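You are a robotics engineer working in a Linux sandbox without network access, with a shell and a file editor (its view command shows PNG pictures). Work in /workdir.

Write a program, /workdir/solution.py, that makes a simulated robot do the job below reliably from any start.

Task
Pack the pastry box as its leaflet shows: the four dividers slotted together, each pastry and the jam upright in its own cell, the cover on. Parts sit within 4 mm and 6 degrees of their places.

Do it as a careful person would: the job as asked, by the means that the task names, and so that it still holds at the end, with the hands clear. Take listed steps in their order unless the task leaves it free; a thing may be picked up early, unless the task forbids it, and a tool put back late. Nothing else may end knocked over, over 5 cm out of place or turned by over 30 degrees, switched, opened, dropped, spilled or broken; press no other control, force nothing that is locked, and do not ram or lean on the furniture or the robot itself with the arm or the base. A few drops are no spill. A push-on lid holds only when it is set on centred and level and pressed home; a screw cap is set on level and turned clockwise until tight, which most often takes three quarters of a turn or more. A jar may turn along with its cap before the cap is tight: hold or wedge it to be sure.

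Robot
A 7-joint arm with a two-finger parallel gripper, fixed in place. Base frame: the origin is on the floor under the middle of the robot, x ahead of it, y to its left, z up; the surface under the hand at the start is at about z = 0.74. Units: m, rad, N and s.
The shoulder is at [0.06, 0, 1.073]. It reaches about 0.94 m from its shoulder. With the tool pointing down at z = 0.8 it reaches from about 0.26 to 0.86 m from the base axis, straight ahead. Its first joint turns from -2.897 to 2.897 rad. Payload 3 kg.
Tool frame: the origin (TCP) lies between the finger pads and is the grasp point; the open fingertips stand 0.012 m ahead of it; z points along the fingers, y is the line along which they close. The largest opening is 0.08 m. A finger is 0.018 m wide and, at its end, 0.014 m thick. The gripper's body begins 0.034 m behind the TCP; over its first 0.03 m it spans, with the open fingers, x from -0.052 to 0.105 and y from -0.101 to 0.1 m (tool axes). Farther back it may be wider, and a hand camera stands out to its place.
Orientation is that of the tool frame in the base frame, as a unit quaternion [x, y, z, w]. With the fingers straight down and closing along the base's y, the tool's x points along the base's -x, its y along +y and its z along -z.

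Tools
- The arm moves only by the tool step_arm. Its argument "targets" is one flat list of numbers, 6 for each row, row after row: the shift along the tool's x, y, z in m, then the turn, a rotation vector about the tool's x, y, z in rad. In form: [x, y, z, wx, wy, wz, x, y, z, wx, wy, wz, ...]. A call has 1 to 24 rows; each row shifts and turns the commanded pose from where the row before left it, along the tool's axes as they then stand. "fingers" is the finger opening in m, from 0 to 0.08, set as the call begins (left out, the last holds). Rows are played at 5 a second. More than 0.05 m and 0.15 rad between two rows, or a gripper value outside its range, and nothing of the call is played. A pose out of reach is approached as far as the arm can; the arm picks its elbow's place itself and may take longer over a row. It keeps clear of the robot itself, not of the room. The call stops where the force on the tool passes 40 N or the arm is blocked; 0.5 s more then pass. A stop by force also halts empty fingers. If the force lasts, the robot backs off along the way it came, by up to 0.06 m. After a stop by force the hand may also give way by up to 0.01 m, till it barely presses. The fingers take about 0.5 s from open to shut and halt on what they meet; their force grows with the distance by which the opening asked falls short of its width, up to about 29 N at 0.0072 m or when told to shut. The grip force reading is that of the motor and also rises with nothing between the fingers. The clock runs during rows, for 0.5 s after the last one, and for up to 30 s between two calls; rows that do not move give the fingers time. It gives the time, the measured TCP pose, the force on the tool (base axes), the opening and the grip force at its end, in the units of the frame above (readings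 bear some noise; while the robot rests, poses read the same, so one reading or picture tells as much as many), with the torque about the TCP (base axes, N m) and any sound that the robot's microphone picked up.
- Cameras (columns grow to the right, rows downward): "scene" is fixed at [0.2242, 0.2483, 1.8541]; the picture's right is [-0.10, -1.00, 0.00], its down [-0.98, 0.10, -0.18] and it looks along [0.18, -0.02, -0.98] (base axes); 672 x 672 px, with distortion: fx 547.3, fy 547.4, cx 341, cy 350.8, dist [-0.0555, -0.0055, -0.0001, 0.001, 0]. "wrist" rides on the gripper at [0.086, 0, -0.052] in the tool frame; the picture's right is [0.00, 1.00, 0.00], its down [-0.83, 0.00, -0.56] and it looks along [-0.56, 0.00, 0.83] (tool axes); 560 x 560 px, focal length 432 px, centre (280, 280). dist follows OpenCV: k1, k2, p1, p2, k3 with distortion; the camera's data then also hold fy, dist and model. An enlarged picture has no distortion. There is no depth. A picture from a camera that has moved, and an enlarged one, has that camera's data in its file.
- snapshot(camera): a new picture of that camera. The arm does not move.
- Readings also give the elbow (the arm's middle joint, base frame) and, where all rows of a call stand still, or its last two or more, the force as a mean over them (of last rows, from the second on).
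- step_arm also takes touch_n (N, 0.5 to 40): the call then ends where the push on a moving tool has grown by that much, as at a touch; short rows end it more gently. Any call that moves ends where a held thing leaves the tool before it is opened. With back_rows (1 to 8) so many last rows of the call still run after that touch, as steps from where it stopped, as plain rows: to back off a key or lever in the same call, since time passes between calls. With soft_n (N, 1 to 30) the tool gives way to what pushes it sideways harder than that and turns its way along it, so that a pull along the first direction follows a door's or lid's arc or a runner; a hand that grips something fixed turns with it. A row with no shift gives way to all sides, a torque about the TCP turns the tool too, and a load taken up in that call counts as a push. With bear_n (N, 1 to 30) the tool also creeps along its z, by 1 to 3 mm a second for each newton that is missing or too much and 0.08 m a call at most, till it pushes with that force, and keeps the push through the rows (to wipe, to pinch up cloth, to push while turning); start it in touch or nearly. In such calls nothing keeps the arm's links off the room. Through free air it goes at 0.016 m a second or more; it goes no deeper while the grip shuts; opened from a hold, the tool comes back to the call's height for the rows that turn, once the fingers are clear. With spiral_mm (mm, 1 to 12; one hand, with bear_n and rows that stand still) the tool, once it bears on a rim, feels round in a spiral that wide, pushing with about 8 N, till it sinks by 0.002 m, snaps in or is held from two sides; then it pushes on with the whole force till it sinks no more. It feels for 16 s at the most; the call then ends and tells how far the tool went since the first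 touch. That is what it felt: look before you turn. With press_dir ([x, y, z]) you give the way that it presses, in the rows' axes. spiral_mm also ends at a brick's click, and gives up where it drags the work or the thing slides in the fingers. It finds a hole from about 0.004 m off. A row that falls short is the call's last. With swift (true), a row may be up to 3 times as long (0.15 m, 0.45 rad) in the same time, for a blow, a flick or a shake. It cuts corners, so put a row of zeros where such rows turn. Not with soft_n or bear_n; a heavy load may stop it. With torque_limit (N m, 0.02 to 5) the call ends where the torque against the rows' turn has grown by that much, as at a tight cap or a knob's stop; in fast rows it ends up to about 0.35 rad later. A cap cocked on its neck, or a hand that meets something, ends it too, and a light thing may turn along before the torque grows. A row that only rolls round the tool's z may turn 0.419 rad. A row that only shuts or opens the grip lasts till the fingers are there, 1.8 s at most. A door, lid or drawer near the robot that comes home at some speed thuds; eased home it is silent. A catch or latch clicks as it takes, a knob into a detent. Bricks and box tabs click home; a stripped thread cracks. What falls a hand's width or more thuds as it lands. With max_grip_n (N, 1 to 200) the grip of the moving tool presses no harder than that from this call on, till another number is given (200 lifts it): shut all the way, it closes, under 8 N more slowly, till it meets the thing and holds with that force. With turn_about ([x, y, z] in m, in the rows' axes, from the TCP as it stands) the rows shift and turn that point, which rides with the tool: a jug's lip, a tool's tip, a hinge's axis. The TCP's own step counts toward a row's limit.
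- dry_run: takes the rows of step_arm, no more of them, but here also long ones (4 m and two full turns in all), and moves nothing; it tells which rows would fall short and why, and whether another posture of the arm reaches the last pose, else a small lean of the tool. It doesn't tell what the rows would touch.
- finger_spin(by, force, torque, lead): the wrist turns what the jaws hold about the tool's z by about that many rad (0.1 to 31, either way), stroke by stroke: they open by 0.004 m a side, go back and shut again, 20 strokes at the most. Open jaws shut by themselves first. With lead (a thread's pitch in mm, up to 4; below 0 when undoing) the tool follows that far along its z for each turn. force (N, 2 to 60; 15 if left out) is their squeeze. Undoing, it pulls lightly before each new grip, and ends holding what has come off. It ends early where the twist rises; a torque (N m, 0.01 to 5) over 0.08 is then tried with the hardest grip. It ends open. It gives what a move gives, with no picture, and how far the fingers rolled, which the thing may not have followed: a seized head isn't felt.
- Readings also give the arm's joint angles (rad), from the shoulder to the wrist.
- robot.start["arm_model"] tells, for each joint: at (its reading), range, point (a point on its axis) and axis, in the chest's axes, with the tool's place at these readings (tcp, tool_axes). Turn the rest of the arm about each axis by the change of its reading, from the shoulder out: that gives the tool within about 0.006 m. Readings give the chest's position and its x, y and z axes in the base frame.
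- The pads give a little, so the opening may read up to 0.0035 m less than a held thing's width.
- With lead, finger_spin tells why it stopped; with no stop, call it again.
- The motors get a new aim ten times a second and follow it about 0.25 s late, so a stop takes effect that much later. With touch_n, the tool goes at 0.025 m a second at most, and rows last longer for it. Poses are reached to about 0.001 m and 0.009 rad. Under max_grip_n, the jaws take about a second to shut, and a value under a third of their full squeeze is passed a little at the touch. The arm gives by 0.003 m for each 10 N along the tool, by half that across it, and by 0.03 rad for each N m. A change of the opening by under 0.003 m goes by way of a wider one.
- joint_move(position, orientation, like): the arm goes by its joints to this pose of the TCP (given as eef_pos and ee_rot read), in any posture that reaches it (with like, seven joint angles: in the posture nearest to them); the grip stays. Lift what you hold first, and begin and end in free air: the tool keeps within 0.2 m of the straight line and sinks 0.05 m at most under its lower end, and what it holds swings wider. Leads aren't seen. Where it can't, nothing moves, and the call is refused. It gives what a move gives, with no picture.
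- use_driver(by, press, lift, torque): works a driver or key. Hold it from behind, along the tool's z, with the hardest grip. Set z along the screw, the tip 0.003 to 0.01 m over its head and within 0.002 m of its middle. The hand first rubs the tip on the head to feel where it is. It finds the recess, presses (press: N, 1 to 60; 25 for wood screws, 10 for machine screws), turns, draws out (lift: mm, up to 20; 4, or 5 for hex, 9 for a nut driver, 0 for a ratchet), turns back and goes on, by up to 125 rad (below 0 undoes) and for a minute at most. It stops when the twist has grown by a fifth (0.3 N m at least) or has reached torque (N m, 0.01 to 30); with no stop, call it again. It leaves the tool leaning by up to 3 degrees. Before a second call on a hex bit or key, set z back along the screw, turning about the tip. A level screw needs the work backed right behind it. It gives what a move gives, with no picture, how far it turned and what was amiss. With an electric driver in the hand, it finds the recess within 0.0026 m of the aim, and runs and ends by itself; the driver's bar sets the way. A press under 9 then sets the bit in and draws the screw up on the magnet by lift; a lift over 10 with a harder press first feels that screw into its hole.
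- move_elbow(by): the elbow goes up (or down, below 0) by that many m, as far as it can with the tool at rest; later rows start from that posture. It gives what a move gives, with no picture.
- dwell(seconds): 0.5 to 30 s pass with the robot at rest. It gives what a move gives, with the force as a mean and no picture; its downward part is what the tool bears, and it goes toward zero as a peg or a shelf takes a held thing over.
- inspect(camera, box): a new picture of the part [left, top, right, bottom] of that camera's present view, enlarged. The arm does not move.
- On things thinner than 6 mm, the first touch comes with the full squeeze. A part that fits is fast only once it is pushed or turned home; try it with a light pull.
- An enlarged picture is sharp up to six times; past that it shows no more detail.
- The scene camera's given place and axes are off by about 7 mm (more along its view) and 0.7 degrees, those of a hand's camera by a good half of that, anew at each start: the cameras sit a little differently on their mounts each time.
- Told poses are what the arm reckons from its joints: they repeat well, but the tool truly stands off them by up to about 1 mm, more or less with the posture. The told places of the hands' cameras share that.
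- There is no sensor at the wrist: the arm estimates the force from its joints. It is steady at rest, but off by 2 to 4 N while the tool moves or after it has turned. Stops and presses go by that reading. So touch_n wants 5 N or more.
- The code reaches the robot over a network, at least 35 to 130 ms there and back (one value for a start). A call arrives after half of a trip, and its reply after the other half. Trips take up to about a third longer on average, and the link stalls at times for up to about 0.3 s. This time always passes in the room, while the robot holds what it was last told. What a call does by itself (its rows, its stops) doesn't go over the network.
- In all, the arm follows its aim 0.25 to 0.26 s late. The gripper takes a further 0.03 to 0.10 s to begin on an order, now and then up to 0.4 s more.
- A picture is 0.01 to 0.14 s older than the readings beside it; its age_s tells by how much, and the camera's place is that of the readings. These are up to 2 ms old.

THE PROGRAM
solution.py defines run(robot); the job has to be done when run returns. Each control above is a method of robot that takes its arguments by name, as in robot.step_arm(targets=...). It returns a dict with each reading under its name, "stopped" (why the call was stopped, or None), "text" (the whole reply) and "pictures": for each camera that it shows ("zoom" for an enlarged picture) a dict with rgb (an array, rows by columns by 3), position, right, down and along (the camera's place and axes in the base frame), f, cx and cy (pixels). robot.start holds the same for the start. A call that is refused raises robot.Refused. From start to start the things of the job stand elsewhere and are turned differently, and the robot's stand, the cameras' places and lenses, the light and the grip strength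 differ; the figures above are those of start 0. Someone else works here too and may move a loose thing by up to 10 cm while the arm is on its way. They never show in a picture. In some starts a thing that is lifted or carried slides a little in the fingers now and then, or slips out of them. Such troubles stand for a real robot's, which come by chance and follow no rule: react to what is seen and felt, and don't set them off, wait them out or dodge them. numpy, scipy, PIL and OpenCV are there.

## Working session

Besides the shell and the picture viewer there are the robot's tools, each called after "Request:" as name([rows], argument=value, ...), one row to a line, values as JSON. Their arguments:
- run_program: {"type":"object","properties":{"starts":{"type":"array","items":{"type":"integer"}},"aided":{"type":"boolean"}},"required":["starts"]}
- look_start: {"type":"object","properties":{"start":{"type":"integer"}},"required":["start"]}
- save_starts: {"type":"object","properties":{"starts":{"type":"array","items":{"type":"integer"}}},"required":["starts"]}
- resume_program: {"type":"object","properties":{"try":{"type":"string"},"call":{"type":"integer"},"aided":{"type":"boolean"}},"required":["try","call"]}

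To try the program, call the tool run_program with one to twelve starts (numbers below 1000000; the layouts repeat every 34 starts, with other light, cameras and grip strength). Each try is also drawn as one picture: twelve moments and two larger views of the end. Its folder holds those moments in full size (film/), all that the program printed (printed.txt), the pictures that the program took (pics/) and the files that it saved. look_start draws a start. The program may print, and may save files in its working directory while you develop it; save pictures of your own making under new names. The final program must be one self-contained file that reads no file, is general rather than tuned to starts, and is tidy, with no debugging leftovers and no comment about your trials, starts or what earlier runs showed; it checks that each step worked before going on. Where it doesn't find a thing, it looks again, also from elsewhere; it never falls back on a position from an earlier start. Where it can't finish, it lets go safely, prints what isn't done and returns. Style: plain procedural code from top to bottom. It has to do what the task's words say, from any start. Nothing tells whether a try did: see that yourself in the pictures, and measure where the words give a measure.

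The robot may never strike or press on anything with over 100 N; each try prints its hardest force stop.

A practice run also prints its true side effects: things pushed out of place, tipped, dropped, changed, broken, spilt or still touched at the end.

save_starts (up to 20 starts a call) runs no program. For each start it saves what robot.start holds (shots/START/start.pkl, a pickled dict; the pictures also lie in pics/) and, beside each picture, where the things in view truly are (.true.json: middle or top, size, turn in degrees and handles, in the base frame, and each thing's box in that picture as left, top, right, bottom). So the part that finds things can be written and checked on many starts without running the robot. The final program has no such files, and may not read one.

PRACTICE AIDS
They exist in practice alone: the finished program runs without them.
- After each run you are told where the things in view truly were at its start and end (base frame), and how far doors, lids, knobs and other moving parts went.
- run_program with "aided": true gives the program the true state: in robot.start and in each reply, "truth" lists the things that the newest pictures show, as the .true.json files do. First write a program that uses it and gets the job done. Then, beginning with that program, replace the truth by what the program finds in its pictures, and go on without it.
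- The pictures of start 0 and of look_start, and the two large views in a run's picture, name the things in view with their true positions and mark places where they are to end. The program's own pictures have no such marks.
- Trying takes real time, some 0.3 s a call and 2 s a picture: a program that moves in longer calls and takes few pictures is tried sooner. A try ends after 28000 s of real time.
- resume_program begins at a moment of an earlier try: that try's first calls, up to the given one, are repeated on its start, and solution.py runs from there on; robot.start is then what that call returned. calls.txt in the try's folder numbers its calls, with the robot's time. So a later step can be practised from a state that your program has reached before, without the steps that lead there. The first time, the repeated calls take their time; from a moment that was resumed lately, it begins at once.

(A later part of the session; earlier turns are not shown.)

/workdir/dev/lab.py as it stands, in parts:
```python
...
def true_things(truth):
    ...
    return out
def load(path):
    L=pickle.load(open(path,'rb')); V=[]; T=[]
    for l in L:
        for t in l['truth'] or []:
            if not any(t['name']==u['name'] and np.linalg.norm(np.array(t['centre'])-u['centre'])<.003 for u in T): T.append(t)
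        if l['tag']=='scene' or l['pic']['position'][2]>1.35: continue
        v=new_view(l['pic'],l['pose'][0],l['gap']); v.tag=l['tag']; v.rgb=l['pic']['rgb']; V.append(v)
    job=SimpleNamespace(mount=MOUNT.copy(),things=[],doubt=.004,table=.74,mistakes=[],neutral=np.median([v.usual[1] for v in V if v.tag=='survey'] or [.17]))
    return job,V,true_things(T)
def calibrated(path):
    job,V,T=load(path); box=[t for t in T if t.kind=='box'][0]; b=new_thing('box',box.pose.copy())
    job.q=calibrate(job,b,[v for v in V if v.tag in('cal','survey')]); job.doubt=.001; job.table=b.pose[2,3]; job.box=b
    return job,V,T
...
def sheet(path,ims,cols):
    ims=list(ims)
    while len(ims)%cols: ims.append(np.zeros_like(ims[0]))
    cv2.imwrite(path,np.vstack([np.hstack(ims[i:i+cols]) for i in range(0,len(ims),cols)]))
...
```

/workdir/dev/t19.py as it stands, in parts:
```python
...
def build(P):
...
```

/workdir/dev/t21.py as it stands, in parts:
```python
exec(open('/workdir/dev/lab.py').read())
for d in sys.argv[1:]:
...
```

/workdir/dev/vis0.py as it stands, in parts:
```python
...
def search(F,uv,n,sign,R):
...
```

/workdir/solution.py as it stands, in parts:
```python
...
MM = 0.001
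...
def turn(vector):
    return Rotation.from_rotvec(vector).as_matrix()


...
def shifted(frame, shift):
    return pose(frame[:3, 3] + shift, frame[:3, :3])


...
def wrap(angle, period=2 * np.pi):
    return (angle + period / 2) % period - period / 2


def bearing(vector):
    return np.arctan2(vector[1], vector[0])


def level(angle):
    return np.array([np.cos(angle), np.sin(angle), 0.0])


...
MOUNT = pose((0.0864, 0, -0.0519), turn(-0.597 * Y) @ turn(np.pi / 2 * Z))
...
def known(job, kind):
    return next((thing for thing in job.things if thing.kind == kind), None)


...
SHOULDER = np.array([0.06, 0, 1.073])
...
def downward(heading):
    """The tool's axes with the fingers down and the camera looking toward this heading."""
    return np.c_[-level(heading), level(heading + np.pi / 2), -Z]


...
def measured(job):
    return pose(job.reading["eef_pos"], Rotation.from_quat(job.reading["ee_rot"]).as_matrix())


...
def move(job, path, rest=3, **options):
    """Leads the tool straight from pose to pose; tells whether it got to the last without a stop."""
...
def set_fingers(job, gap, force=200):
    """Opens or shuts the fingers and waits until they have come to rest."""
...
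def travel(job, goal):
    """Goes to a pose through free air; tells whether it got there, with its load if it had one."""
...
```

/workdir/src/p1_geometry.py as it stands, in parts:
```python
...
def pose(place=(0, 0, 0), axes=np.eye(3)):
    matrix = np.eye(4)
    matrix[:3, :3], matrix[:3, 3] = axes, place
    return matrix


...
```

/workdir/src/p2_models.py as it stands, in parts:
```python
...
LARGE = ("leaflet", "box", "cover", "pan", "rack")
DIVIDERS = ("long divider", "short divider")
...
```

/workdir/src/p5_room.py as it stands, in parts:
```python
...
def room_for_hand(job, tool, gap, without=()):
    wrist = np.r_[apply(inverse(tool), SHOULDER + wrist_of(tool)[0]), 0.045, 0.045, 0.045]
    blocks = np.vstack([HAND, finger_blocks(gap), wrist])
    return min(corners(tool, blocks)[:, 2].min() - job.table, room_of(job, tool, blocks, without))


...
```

```bash
cd /workdir && cat > dev/t24.py <<'E'
exec(open('dev/lab.py').read())
job,V,T=calibrated('runs/009_start23/log.pkl')
print([(t.kind,np.round(t.pose[:3,3],3)) for t in T if t.kind in DIVIDERS+('rack','pan')])
ims=[v.rgb[:,:,::-1] for v in V if v.tag=='rack'][:2]+[v.rgb[:,:,::-1] for v in V if v.tag=='survey'][1:2]
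sheet('view/a.png',ims,3)
E
python dev/t24.py; cat dev/explib.py | head -60
```

```text
[('long divider', array([0.271, 0.623, 0.742])), ('short divider', array([0.371, 0.654, 0.752])), ('long divider', array([0.315, 0.667, 0.752])), ('short divider', array([0.392, 0.675, 0.752])), ('pan', array([0.652, 0.175, 0.74 ])), ('rack', array([0.36 , 0.643, 0.74 ]))]
import numpy as np, pickle, time
from scipy.spatial.transform import Rotation as Rot
np.set_printoptions(precision=4,suppress=True,linewidth=200)
def down(yaw):
    c,s=np.cos(yaw),np.sin(yaw)
    return np.array([[-c,-s,0],[-s,c,0],[0,0,-1.]])
def ry(a): return Rot.from_rotvec([0,a,0]).as_matrix()
def rx(a): return Rot.from_rotvec([a,0,0]).as_matrix()
class X:
    def __init__(s,robot):
        s.robot=robot; s.r=robot.start; s.log=[]; s.sync(); s.truth=robot.start.get('truth')
    def sync(s):
        s.p=np.array(s.r['eef_pos']); s.R=Rot.from_quat(s.r['ee_rot']).as_matrix()
    def meas(s):
        return np.array(s.r['eef_pos']), Rot.from_quat(s.r['ee_rot']).as_matrix()
    def go(s,p,R=None,step=0.045,settle=1,say=None,sync=False,**k):
        if sync: s.sync()
        p=np.array(p,float); R=s.R if R is None else R
        p0,R0=s.p,s.R
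        rv=Rot.from_matrix(R0.T@R).as_rotvec()
        n=int(max(np.linalg.norm(p-p0)/step,np.linalg.norm(rv)/0.14,0)+1)
        rows=[]
        for i in range(n):
            Ri=R0@Rot.from_rotvec(rv*i/n).as_matrix()
            rows.append(list(Ri.T@(p-p0)/n)+list(rv/n))
        rows+=[[0]*6]*settle
        for a in range(0,len(rows),24):
            s.r=s.robot.step_arm(targets=[float(x) for row in rows[a:a+24] for x in row],**k)
            if s.r['stopped']: break
        s.p,s.R=p,R
        mp,mR=s.meas()
        if s.r['stopped']:
            if 'measured one' in s.r['stopped']: s.sync()
            else:
                d=(p-p0)/np.linalg.norm(p-p0); s.p=p0+d*((mp-p0)@d)
        extra=[l for l in s.r['text'].split('\n') if l.split(':')[0] not in ('t','eef_pos','ee_rot','wrist_force','moment','finger_gap','finger_force','joint angles','elbow','chest position','chest axes',"joints allow a turn about the tool's z of")]
        print(say or 'go','t',s.r['t'],'at',mp,'err mm',np.round((mp-p)*1000,1),'mrad',np.round(Rot.from_matrix(mR@R.T).as_rotvec()*1000),'F',s.r['wrist_force'],'gap',s.r['finger_gap'],s.r['finger_force'],(s.r['stopped'] or '')[:60],*[e[:70] for e in extra if not e.startswith(('stop','mean'))])
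        return s.r
    def grip(s,w,n=3,**k):
        s.r=s.robot.step_arm(targets=[0.]*6*n,fingers=w,**k)
        print('grip',w,'t',s.r['t'],s.r['eef_pos'],'F',s.r['wrist_force'],'gap',s.r['finger_gap'],s.r['finger_force'],s.r['stopped'] or '')
    def snap(s,tag,cam='wrist',box=None):
        r=s.robot.snapshot(camera=cam) if box is None else s.robot.inspect(camera=cam,box=[int(b) for b in box])
        pic=list(r['pictures'].values())[0]
        s.truth=r.get('truth')
        s.log.append(dict(tag=tag,pic=pic,pose=s.meas(),truth=s.truth,gap=s.r['finger_gap'],joints=s.r['joint angles']))
        return pic
    def look(s,target,yaw,dist,pitch=0.0,tag='',roll=0):
        R=down(yaw)@rx(roll)@ry(pitch)
        cam=np.array(target)-R@np.array([-0.5616,0,0.8274])*dist
        s.go(cam-R@np.array([0.086,0,-0.052]),R,settle=3)
        return s.snap(tag)
    def scene_zoom(s,tag,p,half=56):
        c=s.robot.start['pictures']['scene']; d=np.array(p)-c['position']
        u=c['cx']+c['f']*(d@c['right'])/(d@c['along']); v=c['cy']+c['f']*(d@c['down'])/(d@c['along'])
        return s.snap(tag,'scene',[u-half,v-half,u+half,v+half])
    def save(s): pickle.dump(s.log,open('log.pkl','wb'))
```

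View /workdir/view/a.png

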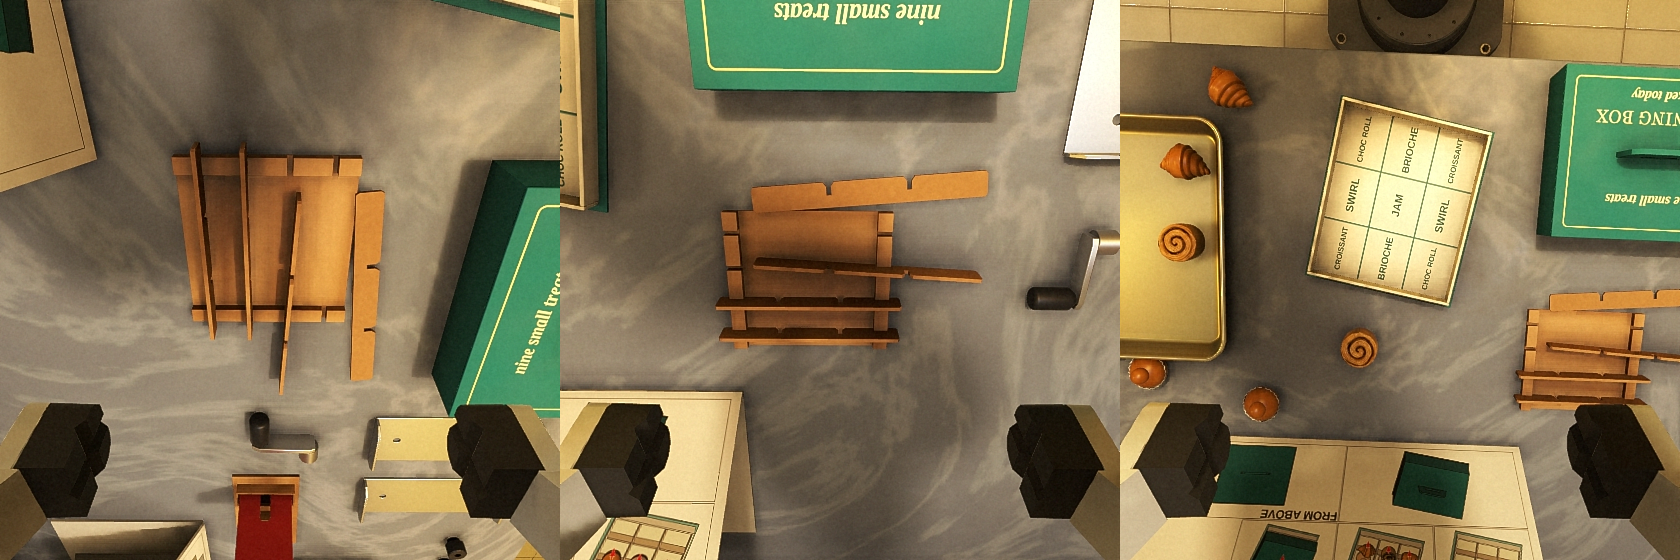

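```bash
cd /workdir
cat > dev/build.py <<'E'
import glob,sys
s='\n\n'.join(open(f).read().rstrip('\n')+'\n' for f in sorted(glob.glob('/workdir/src/p*.py')))
if 'debug' in sys.argv: s+=open('/workdir/dev/hook.py').read()
if 'exp' in sys.argv: s+=open('/workdir/dev/xlib.py').read()
for a in sys.argv[1:]:
    if a.endswith('.py'): s+='\n'+open(a).read()
open('/workdir/solution.py','w').write(s); compile(s,'solution.py','exec'); print(len(s.split('\n')),'lines')
E
python - <<'E'
s=open('/workdir/dev/lab.py').read()
a=s.index('NAMES='); b=s.index('def load(')
open('/workdir/dev/xlib.py','w').write('\nimport os,re\nnp.set_printoptions(precision=1,suppress=True,linewidth=200)\n'+s[a:b]+'''
def xjob(robot):
    job=SimpleNamespace(robot=robot,reading=robot.start,gap=.08,held=None,hold=None,things=[],lost=[],contents=[],mistakes=[],side=.8,mount=MOUNT,doubt=.001,table=.74,neutral=.17)
    job.tool=measured(job); job.things=true_things([t for t in robot.start['truth'] if not(t['name']=='leaflet' and t['centre'][0]<0.3 and t['centre'][1]>.9)])
    m=re.search(r'start(\\d+)',os.getcwd()); job.number=int(m.group(1)) if m else None
    return job
def nearest(job,name,p):
    return min([t for t in job.reading['truth'] if name in t['name']],key=lambda t:np.linalg.norm(np.array(t['centre'])-p))
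def snap(job,name):
    r=job.robot.snapshot(camera='wrist'); cv2.imwrite(name+'.png',r['pictures']['wrist']['rgb'][:,:,::-1]); return r
''')
E
cat > dev/x1.py <<'E'
def run(robot):
    job=xjob(robot); v=(job.number//34)%6 if job.number is not None else np.random.randint(6)
    print('cwd',os.getcwd(),'variant',v)
    rack=known(job,'rack'); div=[t for t in job.things if t.kind=='long divider' and abs(t.pose[2,2])<.5][0]
    job.things=[t for t in job.things if t is not div]
    c=div.pose[:3,3]; ax=div.pose[:3,0]*np.sign(div.pose[:3,0]@(c-rack.pose[:3,3]))
    out=rack.pose[:3,1]*np.sign(rack.pose[:3,1]@(c-rack.pose[:3,3])); rx=np.cross(out,Z); rx*=np.sign(rx@ax)
    end=rack.pose[:3,3]+.062*out
    def say(s):
        t=nearest(job,'long divider',job.reading['eef_pos']); m=measured(job)
        print(s,'tip',np.r_[(m[:3,3]-end)@rx,(m[:3,3]-end)@out,m[2,3]-.752]*1000,'div',np.r_[(t['centre']-end)@rx,(t['centre']-end)@out,t['centre'][2]-.74]*1000,'yaw',t['yaw'],'tilt',t['tilt'],'gap %.1f'%(job.reading['finger_gap']*1000),job.reading['wrist_force'],(job.reading['stopped'] or '')[:40])
    h=bearing(-ax); h=h if -1.9<wrap(h-bearing(c-SHOULDER))<3.1 and abs(wrap(h-bearing(c-SHOULDER)-.8))<2.2 else h+np.pi
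    sg=np.sign(level(h)@ax); h2=bearing(sg*rx)
    u=.030
    tool=pose(np.r_[(c+u*ax)[:2],.7526],downward(h))
    travel(job,shifted(tool,.08*Z)); snap(job,'a'); set_fingers(job,.03); move(job,[tool],touch_n=6); say('down')
    set_fingers(job,0,4); say('pinch'); move(job,[shifted(tool,.02*Z)]); say('lift')
    def at(y,z,x=u,roll=0):
        return pose(end+x*rx+y*MM*out+(12+z)*MM*Z,turn(np.radians(roll)*np.cross(Z,out))@downward(h2))
    d=(3,3,7,8.5,5,6)[v]
    move(job,[at(10-d,20)]); move(job,[at(10-d,9)]); say('over'); snap(job,'b')
    if v in (0,1,4):
        move(job,[at(10-d,1.8,roll=3)],touch_n=10); say('pressed')
        if v!=0: set_fingers(job,.026); say('opened')
        else: move(job,[at(0,1.8,roll=3)],touch_n=10); say('shifted')
    else:
        set_fingers(job,.026); say('dropped')
    if v!=0:
        snap(job,'c')
        move(job,[at(10-d,12),at(3,12,0)],fingers=.036); move(job,[at(3,1.8,0,3)],touch_n=6); say('down2')
        move(job,[at(-0.5,1.8,0,3)],touch_n=6); say('shifted')
    set_fingers(job,0,7); say('closed 7'); set_fingers(job,0,200); say('closed 200'); snap(job,'d')
    move(job,[shifted(job.tool,.03*Z)]); say('lifted')
E
python dev/build.py exp dev/x1.py
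```

```text
1691 lines
```

Request:
run_program(starts=[23,57,91,125], aided=true)

```text
start 23: the program ran to its end; ended at 28 s after 16 calls; force stops 0; side effects: none; picture: runs/016_start23/film.png
truly, at the start (base frame, m): pastry box middle [0.396, 0.359, 0.752], turned -146.0 degrees; long divider middle [0.271, 0.623, 0.742], turned -40.0 degrees; short divider middle [0.371, 0.654, 0.752], turned -45.0 degrees; long divider middle [0.315, 0.667, 0.752], turned -48.0 degrees; short divider middle [0.392, 0.675, 0.752], turned -45.0 degrees; mini chocolate roll middle [0.617, -0.021, 0.755], turned -22.0 degrees; mini cinnamon swirl middle [0.601, 0.226, 0.756], turned -54.0 degrees; mini croissant middle [0.449, 0.146, 0.756], turned 93.0 degrees; mini brioche middle [0.673, 0.421, 0.759], turned -2.0 degrees; mini jam pot middle [0.709, 0.121, 0.762], turned 156.0 degrees; mini brioche middle [0.742, 0.302, 0.759], turned -60.0 degrees; mini croissant middle [0.537, 0.166, 0.757], turned -51.0 degrees; mini cinnamon swirl middle [0.539, 0.449, 0.755], turned -139.0 degrees; mini chocolate roll middle [0.88, 0.258, 0.755], turned 174.0 degrees; box cover middle [0.171, 0.502, 0.779], turned -45.0 degrees
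truly, at the end (base frame, m): pastry box middle [0.396, 0.359, 0.752], turned -146.0 degrees; long divider middle [0.269, 0.62, 0.741], turned -39.0 degrees; short divider middle [0.371, 0.654, 0.752], turned -45.0 degrees; long divider middle [0.315, 0.667, 0.752], turned -48.0 degrees; short divider middle [0.392, 0.675, 0.752], turned -45.0 degrees; mini chocolate roll middle [0.617, -0.021, 0.755], turned -22.0 degrees; mini cinnamon swirl middle [0.601, 0.226, 0.756], turned -54.0 degrees; mini croissant middle [0.449, 0.146, 0.756], turned 93.0 degrees; mini brioche middle [0.673, 0.421, 0.759], turned -2.0 degrees; mini jam pot middle [0.709, 0.121, 0.762], turned 156.0 degrees; mini brioche middle [0.742, 0.302, 0.759], turned -60.0 degrees; mini croissant middle [0.537, 0.166, 0.757], turned -51.0 degrees; mini cinnamon swirl middle [0.539, 0.449, 0.755], turned -139.0 degrees; mini chocolate roll middle [0.88, 0.258, 0.755], turned 174.0 degrees; box cover middle [0.172, 0.503, 0.779], turned -45.0 degrees; crank handle middle [0.197, 0.786, 0.75], turned 45.0 degrees
cwd /workdir/runs/016_start23 variant 0
down tip [79.3 18.2  1.7] div [48.8 15.5  2. ] yaw -40.0 tilt 93 gap 29.9 [0.6, -0.1, 0.4] stopped in row 4: the force on the tool 
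pinch tip [79.4 18.   1.7] div [48.1 19.   1. ] yaw -39.0 tilt 90 gap 0.0 [0.5, 0.3, -0.8] 
lift tip [78.4 17.5 20.6] div [48.1 19.   1. ] yaw -39.0 tilt 90 gap 0.0 [-0.9, -1.2, -2.4] 
over tip [30.3  7.1  9. ] div [48.1 19.   1. ] yaw -39.0 tilt 90 gap 0.0 [0.2, 1.2, -2.2] 
pressed tip [28.6  6.6  4.1] div [48.1 19.   1. ] yaw -39.0 tilt 90 gap 0.0 [0.1, -2.1, 3.5] stopped in row 2: the force on the tool 
shifted tip [28.8  1.1  6.1] div [48.1 19.   1. ] yaw -39.0 tilt 90 gap 0.0 [-0.8, 0.3, 0.1] stopped in row 3: the force on the tool 
closed 7 tip [29.1  1.1  6.4] div [48.1 19.   1. ] yaw -39.0 tilt 90 gap 0.0 [-0.8, 1.6, -1.0] 
closed 200 tip [29.1  1.1  6.4] div [48.1 19.   1. ] yaw -39.0 tilt 90 gap 0.0 [-1.2, 1.6, -0.6] 
lifted tip [29.2  0.8 35.8] div [48.1 19.   1. ] yaw -39.0 tilt 90 gap 0.0 [0.6, 3.4, -0.7]

start 57: the program ran to its end; ended at 38 s after 23 calls; force stops 0; side effects: treat long0 is still touched; picture: runs/016_start57/film.png
truly, at the start (base frame, m): pastry box middle [0.396, 0.359, 0.752], turned -146.0 degrees; long divider middle [0.271, 0.623, 0.742], turned -40.0 degrees; short divider middle [0.371, 0.654, 0.752], turned -45.0 degrees; long divider middle [0.315, 0.667, 0.752], turned -48.0 degrees; short divider middle [0.392, 0.675, 0.752], turned -45.0 degrees; mini chocolate roll middle [0.617, -0.021, 0.755], turned -22.0 degrees; mini cinnamon swirl middle [0.601, 0.226, 0.756], turned -54.0 degrees; mini croissant middle [0.449, 0.146, 0.756], turned 93.0 degrees; mini brioche middle [0.673, 0.421, 0.759], turned -2.0 degrees; mini jam pot middle [0.709, 0.121, 0.762], turned 156.0 degrees; mini brioche middle [0.742, 0.302, 0.759], turned -60.0 degrees; mini croissant middle [0.537, 0.166, 0.757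], turned -51.0 degrees; mini cinnamon swirl middle [0.539, 0.449, 0.755], turned -139.0 degrees; mini chocolate roll middle [0.88, 0.258, 0.755], turned 174.0 degrees; box cover middle [0.171, 0.502, 0.779], turned -45.0 degrees; pastry pan middle [0.652, 0.175, 0.753], turned -45.0 degrees
truly, at the end (base frame, m): pastry box middle [0.396, 0.359, 0.752], turned -146.0 degrees; long divider middle [0.316, 0.598, 0.769], turned -45.0 degrees; short divider middle [0.371, 0.654, 0.752], turned -45.0 degrees; long divider middle [0.315, 0.667, 0.752], turned -48.0 degrees; short divider middle [0.392, 0.675, 0.752], turned -45.0 degrees; mini chocolate roll middle [0.617, -0.021, 0.755], turned -22.0 degrees; mini cinnamon swirl middle [0.601, 0.226, 0.756], turned -54.0 degrees; mini croissant middle [0.449, 0.146, 0.756], turned 93.0 degrees; mini brioche middle [0.673, 0.421, 0.759], turned -2.0 degrees; mini jam pot middle [0.709, 0.121, 0.762], turned 156.0 degrees; mini brioche middle [0.742, 0.302, 0.759], turned -60.0 degrees; mini croissant middle [0.537, 0.166, 0.757], turned -51.0 degrees; mini cinnamon swirl middle [0.539, 0.449, 0.755], turned -139.0 degrees; mini chocolate roll middle [0.88, 0.258, 0.755], turned 174.0 degrees; box cover middle [0.171, 0.503, 0.779], turned -45.0 degrees; crank handle middle [0.197, 0.786, 0.75], turned 45.0 degrees
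cwd /workdir/runs/016_start57 variant 1
down tip [78.6 17.5  3.4] div [48.8 15.5  2. ] yaw -40.0 tilt 93 gap 30.4 [0.2, -0.2, 0.3] stopped in row 4: the force on the tool 
pinch tip [78.6 17.6  3.5] div [48.8 15.5  2. ] yaw -40.0 tilt 91 gap 20.0 [0.4, -0.5, -0.6] 
lift tip [78.8 18.4 20.4] div [48.1 16.2 18. ] yaw -40.0 tilt 91 gap 20.0 [-0.6, -1.7, -0.8] 
over tip [30.   7.8  9.5] div [-0.7  8.4  9. ] yaw -45.0 tilt 92 gap 20.0 [0.8, 0.0, 0.3] 
pressed tip [29.3  6.6  6.8] div [-0.7  7.   8. ] yaw -45.0 tilt 102 gap 20.0 [-0.9, -0.3, 0.9] stopped in row 2: the force on the tool 
opened tip [29.3  6.6  6.8] div [-0.7  7.   6. ] yaw -45.0 tilt 118 gap 26.0 [-1.5, -0.4, 0.0] 
down2 tip [0.7 2.3 6.5] div [-0.7  7.   6. ] yaw -45.0 tilt 118 gap 35.9 [-0.2, -0.8, 0.6] stopped in row 2: the force on the tool 
shifted tip [0.6 2.  5.9] div [-0.7  7.   6. ] yaw -45.0 tilt 118 gap 35.9 [0.5, -0.1, 1.1] stopped in row 2: the force on the tool 
closed 7 tip [1.1 1.6 8.7] div [-0.7  5.6  7. ] yaw -45.0 tilt 126 gap 9.4 [-0.3, -1.7, 3.4] 
closed 200 tip [ 1.5  0.3 13.7] div [-0.7  4.2  9. ] yaw -45.0 tilt 146 gap 4.4 [0.2, -3.4, 13.2] 
lifted tip [ 1.3  1.9 36.6] div [-0.7  1.3 29. ] yaw -45.0 tilt 179 gap 1.8 [0.4, -0.5, -0.1]

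start 91: the program ran to its end; ended at 37 s after 24 calls; force stops 0; side effects: treat long0 is still touched; picture: runs/016_start91/film.png
truly, at the start (base frame, m): pastry box middle [0.396, 0.359, 0.752], turned -146.0 degrees; long divider middle [0.271, 0.623, 0.742], turned -40.0 degrees; short divider middle [0.371, 0.654, 0.752], turned -45.0 degrees; long divider middle [0.315, 0.667, 0.752], turned -48.0 degrees; short divider middle [0.392, 0.675, 0.752], turned -45.0 degrees; mini chocolate roll middle [0.617, -0.021, 0.755], turned -22.0 degrees; mini cinnamon swirl middle [0.601, 0.226, 0.756], turned -54.0 degrees; mini croissant middle [0.449, 0.146, 0.756], turned 93.0 degrees; mini brioche middle [0.673, 0.421, 0.759], turned -2.0 degrees; mini jam pot middle [0.709, 0.121, 0.762], turned 156.0 degrees; mini brioche middle [0.742, 0.302, 0.759], turned -60.0 degrees; mini croissant middle [0.537, 0.166, 0.757], turned -51.0 degrees; mini cinnamon swirl middle [0.539, 0.449, 0.755], turned -139.0 degrees; mini chocolate roll middle [0.88, 0.258, 0.755], turned 174.0 degrees; box cover middle [0.171, 0.502, 0.779], turned -45.0 degrees; pastry pan middle [0.652, 0.175, 0.753], turned -45.0 degrees
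truly, at the end (base frame, m): pastry box middle [0.396, 0.359, 0.752], turned -146.0 degrees; long divider middle [0.316, 0.598, 0.772], turned -45.0 degrees; short divider middle [0.371, 0.654, 0.752], turned -45.0 degrees; long divider middle [0.315, 0.667, 0.752], turned -48.0 degrees; short divider middle [0.392, 0.675, 0.752], turned -45.0 degrees; mini chocolate roll middle [0.617, -0.021, 0.755], turned -22.0 degrees; mini cinnamon swirl middle [0.601, 0.226, 0.756], turned -54.0 degrees; mini croissant middle [0.449, 0.146, 0.756], turned 93.0 degrees; mini brioche middle [0.673, 0.421, 0.759], turned -2.0 degrees; mini jam pot middle [0.709, 0.121, 0.762], turned 156.0 degrees; mini brioche middle [0.742, 0.302, 0.759], turned -60.0 degrees; mini croissant middle [0.537, 0.166, 0.757], turned -51.0 degrees; mini cinnamon swirl middle [0.539, 0.449, 0.755], turned -139.0 degrees; mini chocolate roll middle [0.88, 0.258, 0.755], turned 174.0 degrees; box cover middle [0.171, 0.503, 0.779], turned -45.0 degrees; crank handle middle [0.197, 0.786, 0.75], turned 45.0 degrees
cwd /workdir/runs/016_start91 variant 2
down tip [79.1 18.1  2.9] div [48.8 15.5  2. ] yaw -40.0 tilt 93 gap 29.6 [0.5, -1.6, -0.9] stopped in row 4: the force on the tool 
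pinch tip [79.  18.1  2.9] div [48.1 14.8  3. ] yaw -40.0 tilt 88 gap 19.9 [0.2, -1.2, -1.2] 
lift tip [78.3 18.  20.2] div [47.4 15.5 19. ] yaw -40.0 tilt 89 gap 19.9 [-0.8, 0.7, -2.0] 
over tip [30.3  3.1  9.3] div [-0.7  2.8 10. ] yaw -45.0 tilt 90 gap 19.9 [-0.5, 0.6, -0.3] 
dropped tip [30.3  3.1  9.3] div [-0.7  4.2  7. ] yaw -45.0 tilt 125 gap 25.9 [-0.4, 0.6, -0.1] 
down2 tip [0.1 3.1 5.4] div [-0.7  4.2  7. ] yaw -45.0 tilt 125 gap 35.9 [0.2, -1.2, 0.6] stopped in row 2: the force on the tool 
shifted tip [0.1 1.5 5.6] div [-0.7  4.2  7. ] yaw -45.0 tilt 125 gap 35.9 [-1.0, -1.0, 2.4] stopped in row 2: the force on the tool 
closed 7 tip [0.4 1.4 7.9] div [-0.7  4.2  8. ] yaw -45.0 tilt 135 gap 9.9 [-0.2, -1.7, 5.1] 
closed 200 tip [ 0.7  1.5 10.3] div [-0.   3.5  9. ] yaw -45.0 tilt 147 gap 6.6 [-2.0, -2.8, 11.0] 
lifted tip [ 0.4  1.7 36.2] div [-0.7  1.3 32. ] yaw -45.0 tilt 179 gap 2.5 [-1.1, -0.3, -1.2]

start 125: the program ran to its end; ended at 39 s after 24 calls; force stops 0; side effects: treat long0 is still touched; picture: runs/016_start125/film.png
truly, at the start (base frame, m): pastry box middle [0.396, 0.359, 0.752], turned -146.0 degrees; long divider middle [0.271, 0.623, 0.742], turned -40.0 degrees; short divider middle [0.371, 0.654, 0.752], turned -45.0 degrees; long divider middle [0.315, 0.667, 0.752], turned -48.0 degrees; short divider middle [0.392, 0.675, 0.752], turned -45.0 degrees; mini chocolate roll middle [0.617, -0.021, 0.755], turned -22.0 degrees; mini cinnamon swirl middle [0.601, 0.226, 0.756], turned -54.0 degrees; mini croissant middle [0.449, 0.146, 0.756], turned 93.0 degrees; mini brioche middle [0.673, 0.421, 0.759], turned -2.0 degrees; mini jam pot middle [0.709, 0.121, 0.762], turned 156.0 degrees; mini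 brioche middle [0.742, 0.302, 0.759], turned -60.0 degrees; mini croissant middle [0.537, 0.166, 0.757], turned -51.0 degrees; mini cinnamon swirl middle [0.539, 0.449, 0.755], turned -139.0 degrees; mini chocolate roll middle [0.88, 0.258, 0.755], turned 174.0 degrees; box cover middle [0.171, 0.502, 0.779], turned -45.0 degrees; pastry pan middle [0.652, 0.175, 0.753], turned -45.0 degrees
truly, at the end (base frame, m): pastry box middle [0.396, 0.359, 0.752], turned -146.0 degrees; long divider middle [0.317, 0.598, 0.772], turned -45.0 degrees; short divider middle [0.371, 0.654, 0.752], turned -45.0 degrees; long divider middle [0.315, 0.667, 0.752], turned -48.0 degrees; short divider middle [0.392, 0.675, 0.752], turned -45.0 degrees; mini chocolate roll middle [0.617, -0.021, 0.755], turned -22.0 degrees; mini cinnamon swirl middle [0.601, 0.226, 0.756], turned -54.0 degrees; mini croissant middle [0.449, 0.146, 0.756], turned 93.0 degrees; mini brioche middle [0.673, 0.421, 0.759], turned -2.0 degrees; mini jam pot middle [0.709, 0.121, 0.762], turned 156.0 degrees; mini brioche middle [0.742, 0.302, 0.759], turned -60.0 degrees; mini croissant middle [0.537, 0.166, 0.757], turned -51.0 degrees; mini cinnamon swirl middle [0.539, 0.449, 0.755], turned -139.0 degrees; mini chocolate roll middle [0.88, 0.258, 0.755], turned 174.0 degrees; box cover middle [0.171, 0.503, 0.779], turned -45.0 degrees; crank handle middle [0.197, 0.786, 0.75], turned 45.0 degrees
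cwd /workdir/runs/016_start125 variant 3
down tip [78.6 18.2  3. ] div [48.8 15.5  2. ] yaw -40.0 tilt 93 gap 29.5 [1.1, -0.4, 1.0] stopped in row 5: the force on the tool 
pinch tip [78.6 18.2  3. ] div [48.8 15.5  2. ] yaw -40.0 tilt 91 gap 19.8 [0.9, -0.3, 0.1] 
lift tip [78.4 18.5 20.1] div [48.1 16.2 19. ] yaw -40.0 tilt 91 gap 19.8 [-0.3, 0.2, -0.5] 
over tip [29.8  1.1  9. ] div [-0.7  1.3 10. ] yaw -45.0 tilt 91 gap 19.8 [0.3, -0.5, 0.6] 
dropped tip [29.9  1.1  9.1] div [-0.7  4.2  7. ] yaw -45.0 tilt 125 gap 25.7 [0.1, -0.8, 0.1] 
down2 tip [0.1 2.2 6. ] div [-0.7  4.2  7. ] yaw -45.0 tilt 125 gap 35.7 [-1.7, -0.3, 1.6] stopped in row 2: the force on the tool 
shifted tip [-0.1  0.6  6.3] div [-0.7  4.2  7. ] yaw -45.0 tilt 125 gap 35.7 [1.4, -0.6, 0.9] stopped in row 2: the force on the tool 
closed 7 tip [-0.   0.5  7.6] div [-0.   3.5  7. ] yaw -45.0 tilt 129 gap 10.5 [0.9, 0.1, 2.5] 
closed 200 tip [ 0.1  0.2 11.7] div [-0.7  2.8  9. ] yaw -45.0 tilt 147 gap 5.6 [-0.9, -1.4, 10.2] 
lifted tip [-0.4  1.6 36.3] div [-1.4  0.6 32. ] yaw -45.0 tilt 178 gap 1.9 [0.6, 0.4, -0.6]
```

```bash
cd /workdir && cat > dev/x2.py <<'E'
def run(robot):
    job=xjob(robot); v=job.number//34
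    spot=np.array([.47,.53,0]) if job.number%34==23 else None
    tool=pose(np.r_[spot[:2],.752+.005],downward(bearing(spot)+1.5))
    travel(job,shifted(tool,.08*Z))
    for gap in (.03,.06,.004):
        set_fingers(job,gap); move(job,[tool]); job.tool=tool; out=[]
        for k in range(1,8):
            job.reading=robot.step_arm(targets=[0,0,.001,0,0,0]+[0.]*24); out.append('%d:%.1f/%.1f'%(5-k,(job.reading['eef_pos'][2]-.752)*1000,job.reading['wrist_force'][2]))
        print('gap',gap,' '.join(out)); job.tool=shifted(tool,-.007*Z); move(job,[shifted(tool,.01*Z)])
    move(job,[shifted(tool,.08*Z)])
    tests={0:('croissant',[.449,.146],[(30,5),(40,5),(50,5),(60,5),(75,5),(90,4),(-45,5),(-60,5)]),1:('croissant',[.449,.146],[(20,15),(30,15),(30,10),(40,10),(50,10),(60,10),(-40,8),(40,14)]),
           2:('chocolate',[.617,-.021],[(20,16),(30,16),(30,8),(45,8),(60,8),(70,16),(45,16),(60,16)])}[v%3]
    name,p,tests=tests; c=np.r_[p,.755]
    for d,h in tests:
        if v%3==2:
            t=[u for u in robot.start['truth'] if name in u['name'] and np.linalg.norm(np.array(u['centre'])-c)<.03][0] if (d,h)==tests[0] else nearest(job,name,c)
        else: t=nearest(job,name,c) if (d,h)!=tests[0] else [u for u in robot.start['truth'] if name in u['name'] and np.linalg.norm(np.array(u['centre'])-c)<.03][0]
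        c=np.array(t['centre']); yaw=np.radians(t['yaw']+d); yaw=bearing(c)+.8+wrap(yaw-bearing(c)-.8,np.pi)
        tool=pose(np.r_[c[:2],t['foot_top_z'][0]+h*MM+.012],downward(yaw))
        travel(job,shifted(tool,.07*Z)); set_fingers(job,.07); snap(job,'p'); move(job,[tool])
        set_fingers(job,0,6); g=job.gap; a=nearest(job,name,c); z=job.reading['eef_pos'][2]-tool[2,3]
        move(job,[shifted(tool,.012*Z)],6); b=nearest(job,name,c); g2=job.reading['finger_gap']
        print(name,d,h,'gap %.1f %.1f rise %.1f'%(g*1000,g2*1000,z*1000),'shift',(np.array(a['centre'])-c)*1000,'lift',(np.array(b['centre'])-c)*1000,'dyaw',wrap(b['yaw']-t['yaw'],360),'tilt',b['tilt'])
        move(job,[shifted(tool,.0005*Z)]); set_fingers(job,.07); move(job,[shifted(tool,.07*Z)])
E
python dev/build.py exp dev/x2.py
```

```text
1683 lines
```

Request:
run_program(starts=[23,57,91], aided=true)

```text
start 23: the program ran to its end; ended at 197 s after 115 calls; force stops 13, the hardest at 53 N; side effects: none; picture: runs/017_start23/film.png
truly, at the start (base frame, m): pastry box middle [0.396, 0.359, 0.752], turned -146.0 degrees; long divider middle [0.271, 0.623, 0.742], turned -40.0 degrees; short divider middle [0.371, 0.654, 0.752], turned -45.0 degrees; long divider middle [0.315, 0.667, 0.752], turned -48.0 degrees; short divider middle [0.392, 0.675, 0.752], turned -45.0 degrees; mini chocolate roll middle [0.617, -0.021, 0.755], turned -22.0 degrees; mini cinnamon swirl middle [0.601, 0.226, 0.756], turned -54.0 degrees; mini croissant middle [0.449, 0.146, 0.756], turned 93.0 degrees; mini brioche middle [0.673, 0.421, 0.759], turned -2.0 degrees; mini jam pot middle [0.709, 0.121, 0.762], turned 156.0 degrees; mini brioche middle [0.742, 0.302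, 0.759], turned -60.0 degrees; mini croissant middle [0.537, 0.166, 0.757], turned -51.0 degrees; mini cinnamon swirl middle [0.539, 0.449, 0.755], turned -139.0 degrees; mini chocolate roll middle [0.88, 0.258, 0.755], turned 174.0 degrees; box cover middle [0.171, 0.502, 0.779], turned -45.0 degrees
truly, at the end (base frame, m): pastry box middle [0.396, 0.359, 0.752], turned -146.0 degrees; long divider middle [0.271, 0.623, 0.742], turned -40.0 degrees; short divider middle [0.371, 0.654, 0.752], turned -45.0 degrees; long divider middle [0.315, 0.667, 0.752], turned -48.0 degrees; short divider middle [0.392, 0.675, 0.752], turned -45.0 degrees; mini chocolate roll middle [0.617, -0.021, 0.755], turned -22.0 degrees; mini cinnamon swirl middle [0.606, 0.228, 0.756], turned -56.0 degrees; mini croissant middle [0.516, 0.082, 0.756], turned 76.0 degrees; mini brioche middle [0.673, 0.421, 0.759], turned -2.0 degrees; mini jam pot middle [0.709, 0.119, 0.762], turned 156.0 degrees; mini brioche middle [0.751, 0.307, 0.759], turned -55.0 degrees; mini croissant middle [0.541, 0.171, 0.757], turned -53.0 degrees; mini cinnamon swirl middle [0.539, 0.449, 0.755], turned -139.0 degrees; mini chocolate roll middle [0.88, 0.258, 0.755], turned 174.0 degrees; box cover middle [0.171, 0.502, 0.779], turned -45.0 degrees; pastry pan middle [0.656, 0.177, 0.753], turned -47.0 degrees
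gap 0.03 4:4.6/-2.8 3:3.4/-1.4 2:2.6/-1.7 1:1.7/-1.4 0:0.8/-1.2 -1:-0.4/-1.2 -2:-1.1/-0.3
gap 0.06 4:4.0/-2.2 3:3.1/-2.6 2:2.1/-2.2 1:1.3/-1.6 0:0.4/-2.2 -1:-0.5/-2.8 -2:-1.2/-1.4
gap 0.004 4:4.4/-1.3 3:3.3/-0.1 2:2.5/-0.6 1:1.4/0.1 0:0.8/-1.4 -1:-0.4/-0.1 -2:-1.4/1.5
croissant 30 5 gap 0.0 0.0 rise 19.3 shift [ 55. -69.   0.] lift [ 55. -69.   0.] dyaw 2.0 tilt 0
croissant 40 5 gap 23.0 24.1 rise 20.6 shift [2. 2. 0.] lift [2. 2. 0.] dyaw 0.0 tilt 0
croissant 50 5 gap 23.0 23.8 rise 20.1 shift [2. 2. 0.] lift [3. 2. 0.] dyaw 0.0 tilt 0
croissant 60 5 gap 21.2 22.0 rise 20.5 shift [2. 4. 0.] lift [2. 3. 0.] dyaw -2.0 tilt 0
croissant 75 5 gap 15.8 24.1 rise 22.8 shift [0. 1. 0.] lift [0. 1. 0.] dyaw 0.0 tilt 0
croissant 90 4 gap 18.4 20.2 rise 22.5 shift [1. 1. 0.] lift [1. 0. 0.] dyaw -2.0 tilt 0
croissant -45 5 gap 39.6 39.6 rise 0.0 shift [ 2. -3.  0.] lift [ 1. -4. 12.] dyaw -6.0 tilt 1
croissant -60 5 gap 22.0 24.5 rise 20.2 shift [ 1. -1.  0.] lift [ 1. -1.  0.] dyaw -1.0 tilt 0

start 57: the program ran to its end; ended at 198 s after 113 calls; force stops 12, the hardest at 55 N; side effects: none; picture: runs/017_start57/film.png
truly, at the start (base frame, m): pastry box middle [0.396, 0.359, 0.752], turned -146.0 degrees; long divider middle [0.271, 0.623, 0.742], turned -40.0 degrees; short divider middle [0.371, 0.654, 0.752], turned -45.0 degrees; long divider middle [0.315, 0.667, 0.752], turned -48.0 degrees; short divider middle [0.392, 0.675, 0.752], turned -45.0 degrees; mini chocolate roll middle [0.617, -0.021, 0.755], turned -22.0 degrees; mini cinnamon swirl middle [0.601, 0.226, 0.756], turned -54.0 degrees; mini croissant middle [0.449, 0.146, 0.756], turned 93.0 degrees; mini brioche middle [0.673, 0.421, 0.759], turned -2.0 degrees;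 mini jam pot middle [0.709, 0.121, 0.762], turned 156.0 degrees; mini brioche middle [0.742, 0.302, 0.759], turned -60.0 degrees; mini croissant middle [0.537, 0.166, 0.757], turned -51.0 degrees; mini cinnamon swirl middle [0.539, 0.449, 0.755], turned -139.0 degrees; mini chocolate roll middle [0.88, 0.258, 0.755], turned 174.0 degrees; box cover middle [0.171, 0.502, 0.779], turned -45.0 degrees; pastry pan middle [0.652, 0.175, 0.753], turned -45.0 degrees
truly, at the end (base frame, m): pastry box middle [0.396, 0.359, 0.752], turned -146.0 degrees; long divider middle [0.271, 0.623, 0.742], turned -40.0 degrees; short divider middle [0.371, 0.654, 0.752], turned -45.0 degrees; long divider middle [0.315, 0.667, 0.752], turned -48.0 degrees; short divider middle [0.392, 0.675, 0.752], turned -45.0 degrees; mini chocolate roll middle [0.617, -0.021, 0.755], turned -22.0 degrees; mini cinnamon swirl middle [0.592, 0.221, 0.756], turned -52.0 degrees; mini croissant middle [0.461, 0.155, 0.756], turned 106.0 degrees; mini brioche middle [0.673, 0.421, 0.759], turned -2.0 degrees; mini jam pot middle [0.705, 0.121, 0.762], turned 159.0 degrees; mini brioche middle [0.742, 0.302, 0.759], turned -60.0 degrees; mini croissant middle [0.617, 0.16, 0.757], turned -56.0 degrees; mini cinnamon swirl middle [0.539, 0.449, 0.755], turned -139.0 degrees; mini chocolate roll middle [0.88, 0.258, 0.755], turned 174.0 degrees; box cover middle [0.171, 0.502, 0.779], turned -45.0 degrees; pastry pan middle [0.645, 0.172, 0.753], turned -42.0 degrees
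gap 0.03 4:3.9/0.1 3:2.9/0.8 2:1.8/1.3 1:1.1/2.4 0:1.0/4.5 -1:1.0/6.7 -2:1.0/8.4
gap 0.06 4:4.3/1.3 3:3.4/1.7 2:2.4/1.8 1:1.6/0.8 0:1.1/2.1 -1:1.1/5.0 -2:0.7/7.1
gap 0.004 4:3.9/1.4 3:3.1/1.4 2:2.0/1.6 1:0.9/1.1 0:0.8/3.3 -1:0.8/5.6 -2:0.8/7.6
croissant 20 15 gap 24.2 12.4 rise 11.4 shift [1. 0. 0.] lift [2. 0. 0.] dyaw 1.0 tilt 0
croissant 30 15 gap 21.6 17.7 rise 12.8 shift [0. 0. 0.] lift [0. 1. 0.] dyaw 0.0 tilt 0
croissant 30 10 gap 26.0 26.2 rise 15.7 shift [3. 2. 0.] lift [2. 2. 0.] dyaw -1.0 tilt 0
croissant 40 10 gap 18.9 18.9 rise 18.8 shift [1. 1. 0.] lift [2. 1. 0.] dyaw 1.0 tilt 0
croissant 50 10 gap 22.1 22.3 rise 17.3 shift [1. 1. 0.] lift [1. 1. 0.] dyaw -1.0 tilt 0
croissant 60 10 gap 41.6 31.5 rise 1.4 shift [1. 2. 0.] lift [0. 1. 0.] dyaw 7.0 tilt 0
croissant -40 8 gap 22.1 23.0 rise 20.0 shift [2. 0. 0.] lift [2. 0. 0.] dyaw 4.0 tilt 0
croissant 40 14 gap 37.5 27.8 rise 0.3 shift [0. 1. 0.] lift [0. 1. 0.] dyaw -3.0 tilt 0

start 91: the program ran to its end; ended at 180 s after 112 calls; force stops 4, the hardest at 48 N; side effects: none; picture: runs/017_start91/film.png
truly, at the start (base frame, m): pastry box middle [0.396, 0.359, 0.752], turned -146.0 degrees; long divider middle [0.271, 0.623, 0.742], turned -40.0 degrees; short divider middle [0.371, 0.654, 0.752], turned -45.0 degrees; long divider middle [0.315, 0.667, 0.752], turned -48.0 degrees; short divider middle [0.392, 0.675, 0.752], turned -45.0 degrees; mini chocolate roll middle [0.617, -0.021, 0.755], turned -22.0 degrees; mini cinnamon swirl middle [0.601, 0.226, 0.756], turned -54.0 degrees; mini croissant middle [0.449, 0.146, 0.756], turned 93.0 degrees; mini brioche middle [0.673, 0.421, 0.759], turned -2.0 degrees; mini jam pot middle [0.709, 0.121, 0.762], turned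 156.0 degrees; mini brioche middle [0.742, 0.302, 0.759], turned -60.0 degrees; mini croissant middle [0.537, 0.166, 0.757], turned -51.0 degrees; mini cinnamon swirl middle [0.539, 0.449, 0.755], turned -139.0 degrees; mini chocolate roll middle [0.88, 0.258, 0.755], turned 174.0 degrees; box cover middle [0.171, 0.502, 0.779], turned -45.0 degrees; pastry pan middle [0.652, 0.175, 0.753], turned -45.0 degrees
truly, at the end (base frame, m): pastry box middle [0.396, 0.359, 0.752], turned -146.0 degrees; long divider middle [0.271, 0.623, 0.742], turned -40.0 degrees; short divider middle [0.371, 0.654, 0.752], turned -45.0 degrees; long divider middle [0.315, 0.667, 0.752], turned -48.0 degrees; short divider middle [0.392, 0.675, 0.752], turned -45.0 degrees; mini chocolate roll middle [0.612, -0.02, 0.755], turned 5.0 degrees; mini cinnamon swirl middle [0.6, 0.223, 0.756], turned -53.0 degrees; mini croissant middle [0.449, 0.146, 0.756], turned 93.0 degrees; mini brioche middle [0.673, 0.421, 0.759], turned -2.0 degrees; mini jam pot middle [0.709, 0.119, 0.762], turned 157.0 degrees; mini brioche middle [0.742, 0.302, 0.759], turned -60.0 degrees; mini croissant middle [0.537, 0.163, 0.757], turned -50.0 degrees; mini cinnamon swirl middle [0.539, 0.449, 0.755], turned -139.0 degrees; mini chocolate roll middle [0.88, 0.258, 0.755], turned 174.0 degrees; box cover middle [0.171, 0.502, 0.779], turned -45.0 degrees; pastry pan middle [0.652, 0.173, 0.753], turned -44.0 degrees
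gap 0.03 4:4.3/4.6 3:2.9/4.4 2:2.0/3.6 1:1.1/4.2 0:0.1/4.4 -1:0.0/6.7 -2:0.0/8.9
gap 0.06 4:4.5/3.7 3:3.3/4.0 2:2.1/4.8 1:1.1/4.5 0:0.3/4.2 -1:0.1/7.0 -2:0.1/9.2
gap 0.004 4:3.8/3.1 3:2.7/3.4 2:1.8/3.1 1:0.9/3.2 0:0.0/4.0 -1:0.0/6.3 -2:0.0/8.4
chocolate 20 16 gap 0.0 0.0 rise 14.5 shift [1. 0. 0.] lift [1. 0. 0.] dyaw 7.0 tilt 0
chocolate 30 16 gap 0.0 0.0 rise 14.8 shift [-1.  2.  0.] lift [-1.  2.  0.] dyaw 12.0 tilt 0
chocolate 30 8 gap 43.4 42.9 rise 0.2 shift [-2. -1.  1.] lift [-3. -1. 11.] dyaw 8.0 tilt 1
chocolate 45 8 gap 49.7 49.7 rise 0.1 shift [0. 0. 1.] lift [ 0.  0. 12.] dyaw 0.0 tilt 1
chocolate 60 8 gap 50.7 50.7 rise -0.3 shift [-1.  0.  1.] lift [-1. -1. 13.] dyaw 0.0 tilt 1
chocolate 70 16 gap 49.3 49.3 rise 0.1 shift [0. 0. 1.] lift [ 0.  0. 13.] dyaw -1.0 tilt 0
chocolate 45 16 gap 49.1 49.1 rise 0.0 shift [0. 0. 1.] lift [ 0.  0. 12.] dyaw 1.0 tilt 0
chocolate 60 16 gap 50.4 50.4 rise -0.1 shift [0. 1. 1.] lift [-1.  0. 13.] dyaw 0.0 tilt 0
```

```bash
cd /workdir
cat > dev/x3.py <<'E'
def run(robot):
    job=xjob(robot); v=job.number//34
    tests=[[(30,4),(45,4),(60,4),(75,4),(90,3.5),(-30,7),(-45,7),(-60,7)],[(20,15),(30,15),(30,11),(-20,11),(40,10),(-75,5.5),(90,5.5),(-60,5.5)]][v%2]
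    c=np.r_[.574,.173,.755]; name='croissant'; job.things=[t for t in job.things if not(t.kind==name and np.linalg.norm(t.pose[:2,3]-c[:2])<.02)]
    print([t.kind for t in job.things if t.kind in LARGE])
    for d,h in tests:
        t=nearest(job,name,c)
        c=np.array(t['centre']); yaw=np.radians(t['yaw']+d); yaw=bearing(c)+.8+wrap(yaw-bearing(c)-.8,np.pi)
        tool=pose(np.r_[c[:2],t['foot_top_z'][0]+h*MM+.012],downward(yaw))
        if room_for_hand(job,tool,.068)<.002: print('no room',d,h); continue
        travel(job,shifted(tool,.07*Z)); set_fingers(job,.068); snap(job,'p'); move(job,[tool],touch_n=9)
        set_fingers(job,0,6); g=job.gap; a=nearest(job,name,c); z=job.reading['eef_pos'][2]-tool[2,3]
        move(job,[shifted(tool,.012*Z)],12); b=nearest(job,name,c); g2=job.reading['finger_gap']
        print(d,h,'gap %.1f %.1f rise %.1f'%(g*1000,g2*1000,z*1000),'shift',(np.array(a['centre'])-c)*1000,'lift',(np.array(b['centre'])-c)*1000,'dyaw',wrap(b['yaw']-t['yaw'],360),'tilt',b['tilt'])
        move(job,[shifted(tool,.0005*Z)],touch_n=9); set_fingers(job,.068); move(job,[shifted(tool,.07*Z)])
E
python dev/build.py exp dev/x3.py; grep -E "check_laid crois" runs/015_start1/debug.txt | cut -c1-100
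python - <<'E'
import pickle
for s in (1,5,6,9,13):
    L=pickle.load(open('/workdir/runs/015_start%d/calls.pkl'%s,'rb')); out=[]
    for i,(n,k,r) in enumerate(L):
        if n=='step_arm' and 'touch_n' in k and r['stopped']:
            out.append('%d:%s gap%.0f F%.0f'%(i,r['stopped'][11:17],r['finger_gap']*1000,r['wrist_force'][2]))
    print(s,out)
E
grep -h "= calibrate" runs/015*/debug.txt | cut -c10-120
```

```text
1673 lines
143  269   = check_laid crois@[382 439 743] m0.84 s0.94 err[-1 1 -0] -1deg misfit 0.34 off [1.0 0.9 
337  604   = check_laid crois@[490 314 743] m0.83 s0.98 err[0 1 -0] -0deg misfit 0.42 off [1.0 1.4 0
1 ['53:row 3: gap2 F1', '76:row 4: gap2 F2', '97:row 4: gap2 F1', '352:row 4: gap5 F0']
5 ['53:row 4: gap2 F-1', '76:row 4: gap2 F1', '97:row 4: gap2 F1', '122:row 4: gap2 F-0', '408:row 3: gap5 F0']
6 ['57:row 4: gap2 F3', '80:row 4: gap2 F1', '101:row 4: gap2 F0', '122:row 4: gap2 F1', '270:row 4: gap18 F1', '351:row 3: gap5 F0']
9 ['80:row 4: gap2 F1', '101:row 3: gap2 F-1', '122:row 4: gap2 F0', '413:row 4: gap5 F0']
13 ['59:row 4: gap2 F0', '82:row 3: gap2 F1', '103:row 4: gap2 F1', '126:row 4: gap2 F3', '375:row 4: gap5 F1']
  = calibrate 9 of 13 table 0.7399 mount [3.2 0.7 -2.5] box@[435 374 740] m0.69 s1.00 err[-0 1 0] -180deg (4s)
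  = calibrate 11 of 13 table 0.7402 mount [1.6 0.0 -3.7] box@[521 364 740] m0.61 s1.00 err[1 0 1] -180deg (5s)
  = calibrate 10 of 13 table 0.7396 mount [5.0 0.6 -2.1] box@[296 450 740] m0.61 s1.00 err[-1 0 -0] 0deg (6s)
  = calibrate 10 of 13 table 0.7402 mount [-0.6 3.8 -0.4] box@[391 476 740] m0.68 s1.00 err[0 -0 0] 0deg (7s)
  = calibrate 10 of 13 table 0.7402 mount [-1.9 -4.0 0.9] box@[428 357 740] m0.84 s1.00 err[-0 -0 0] -180deg (5
```

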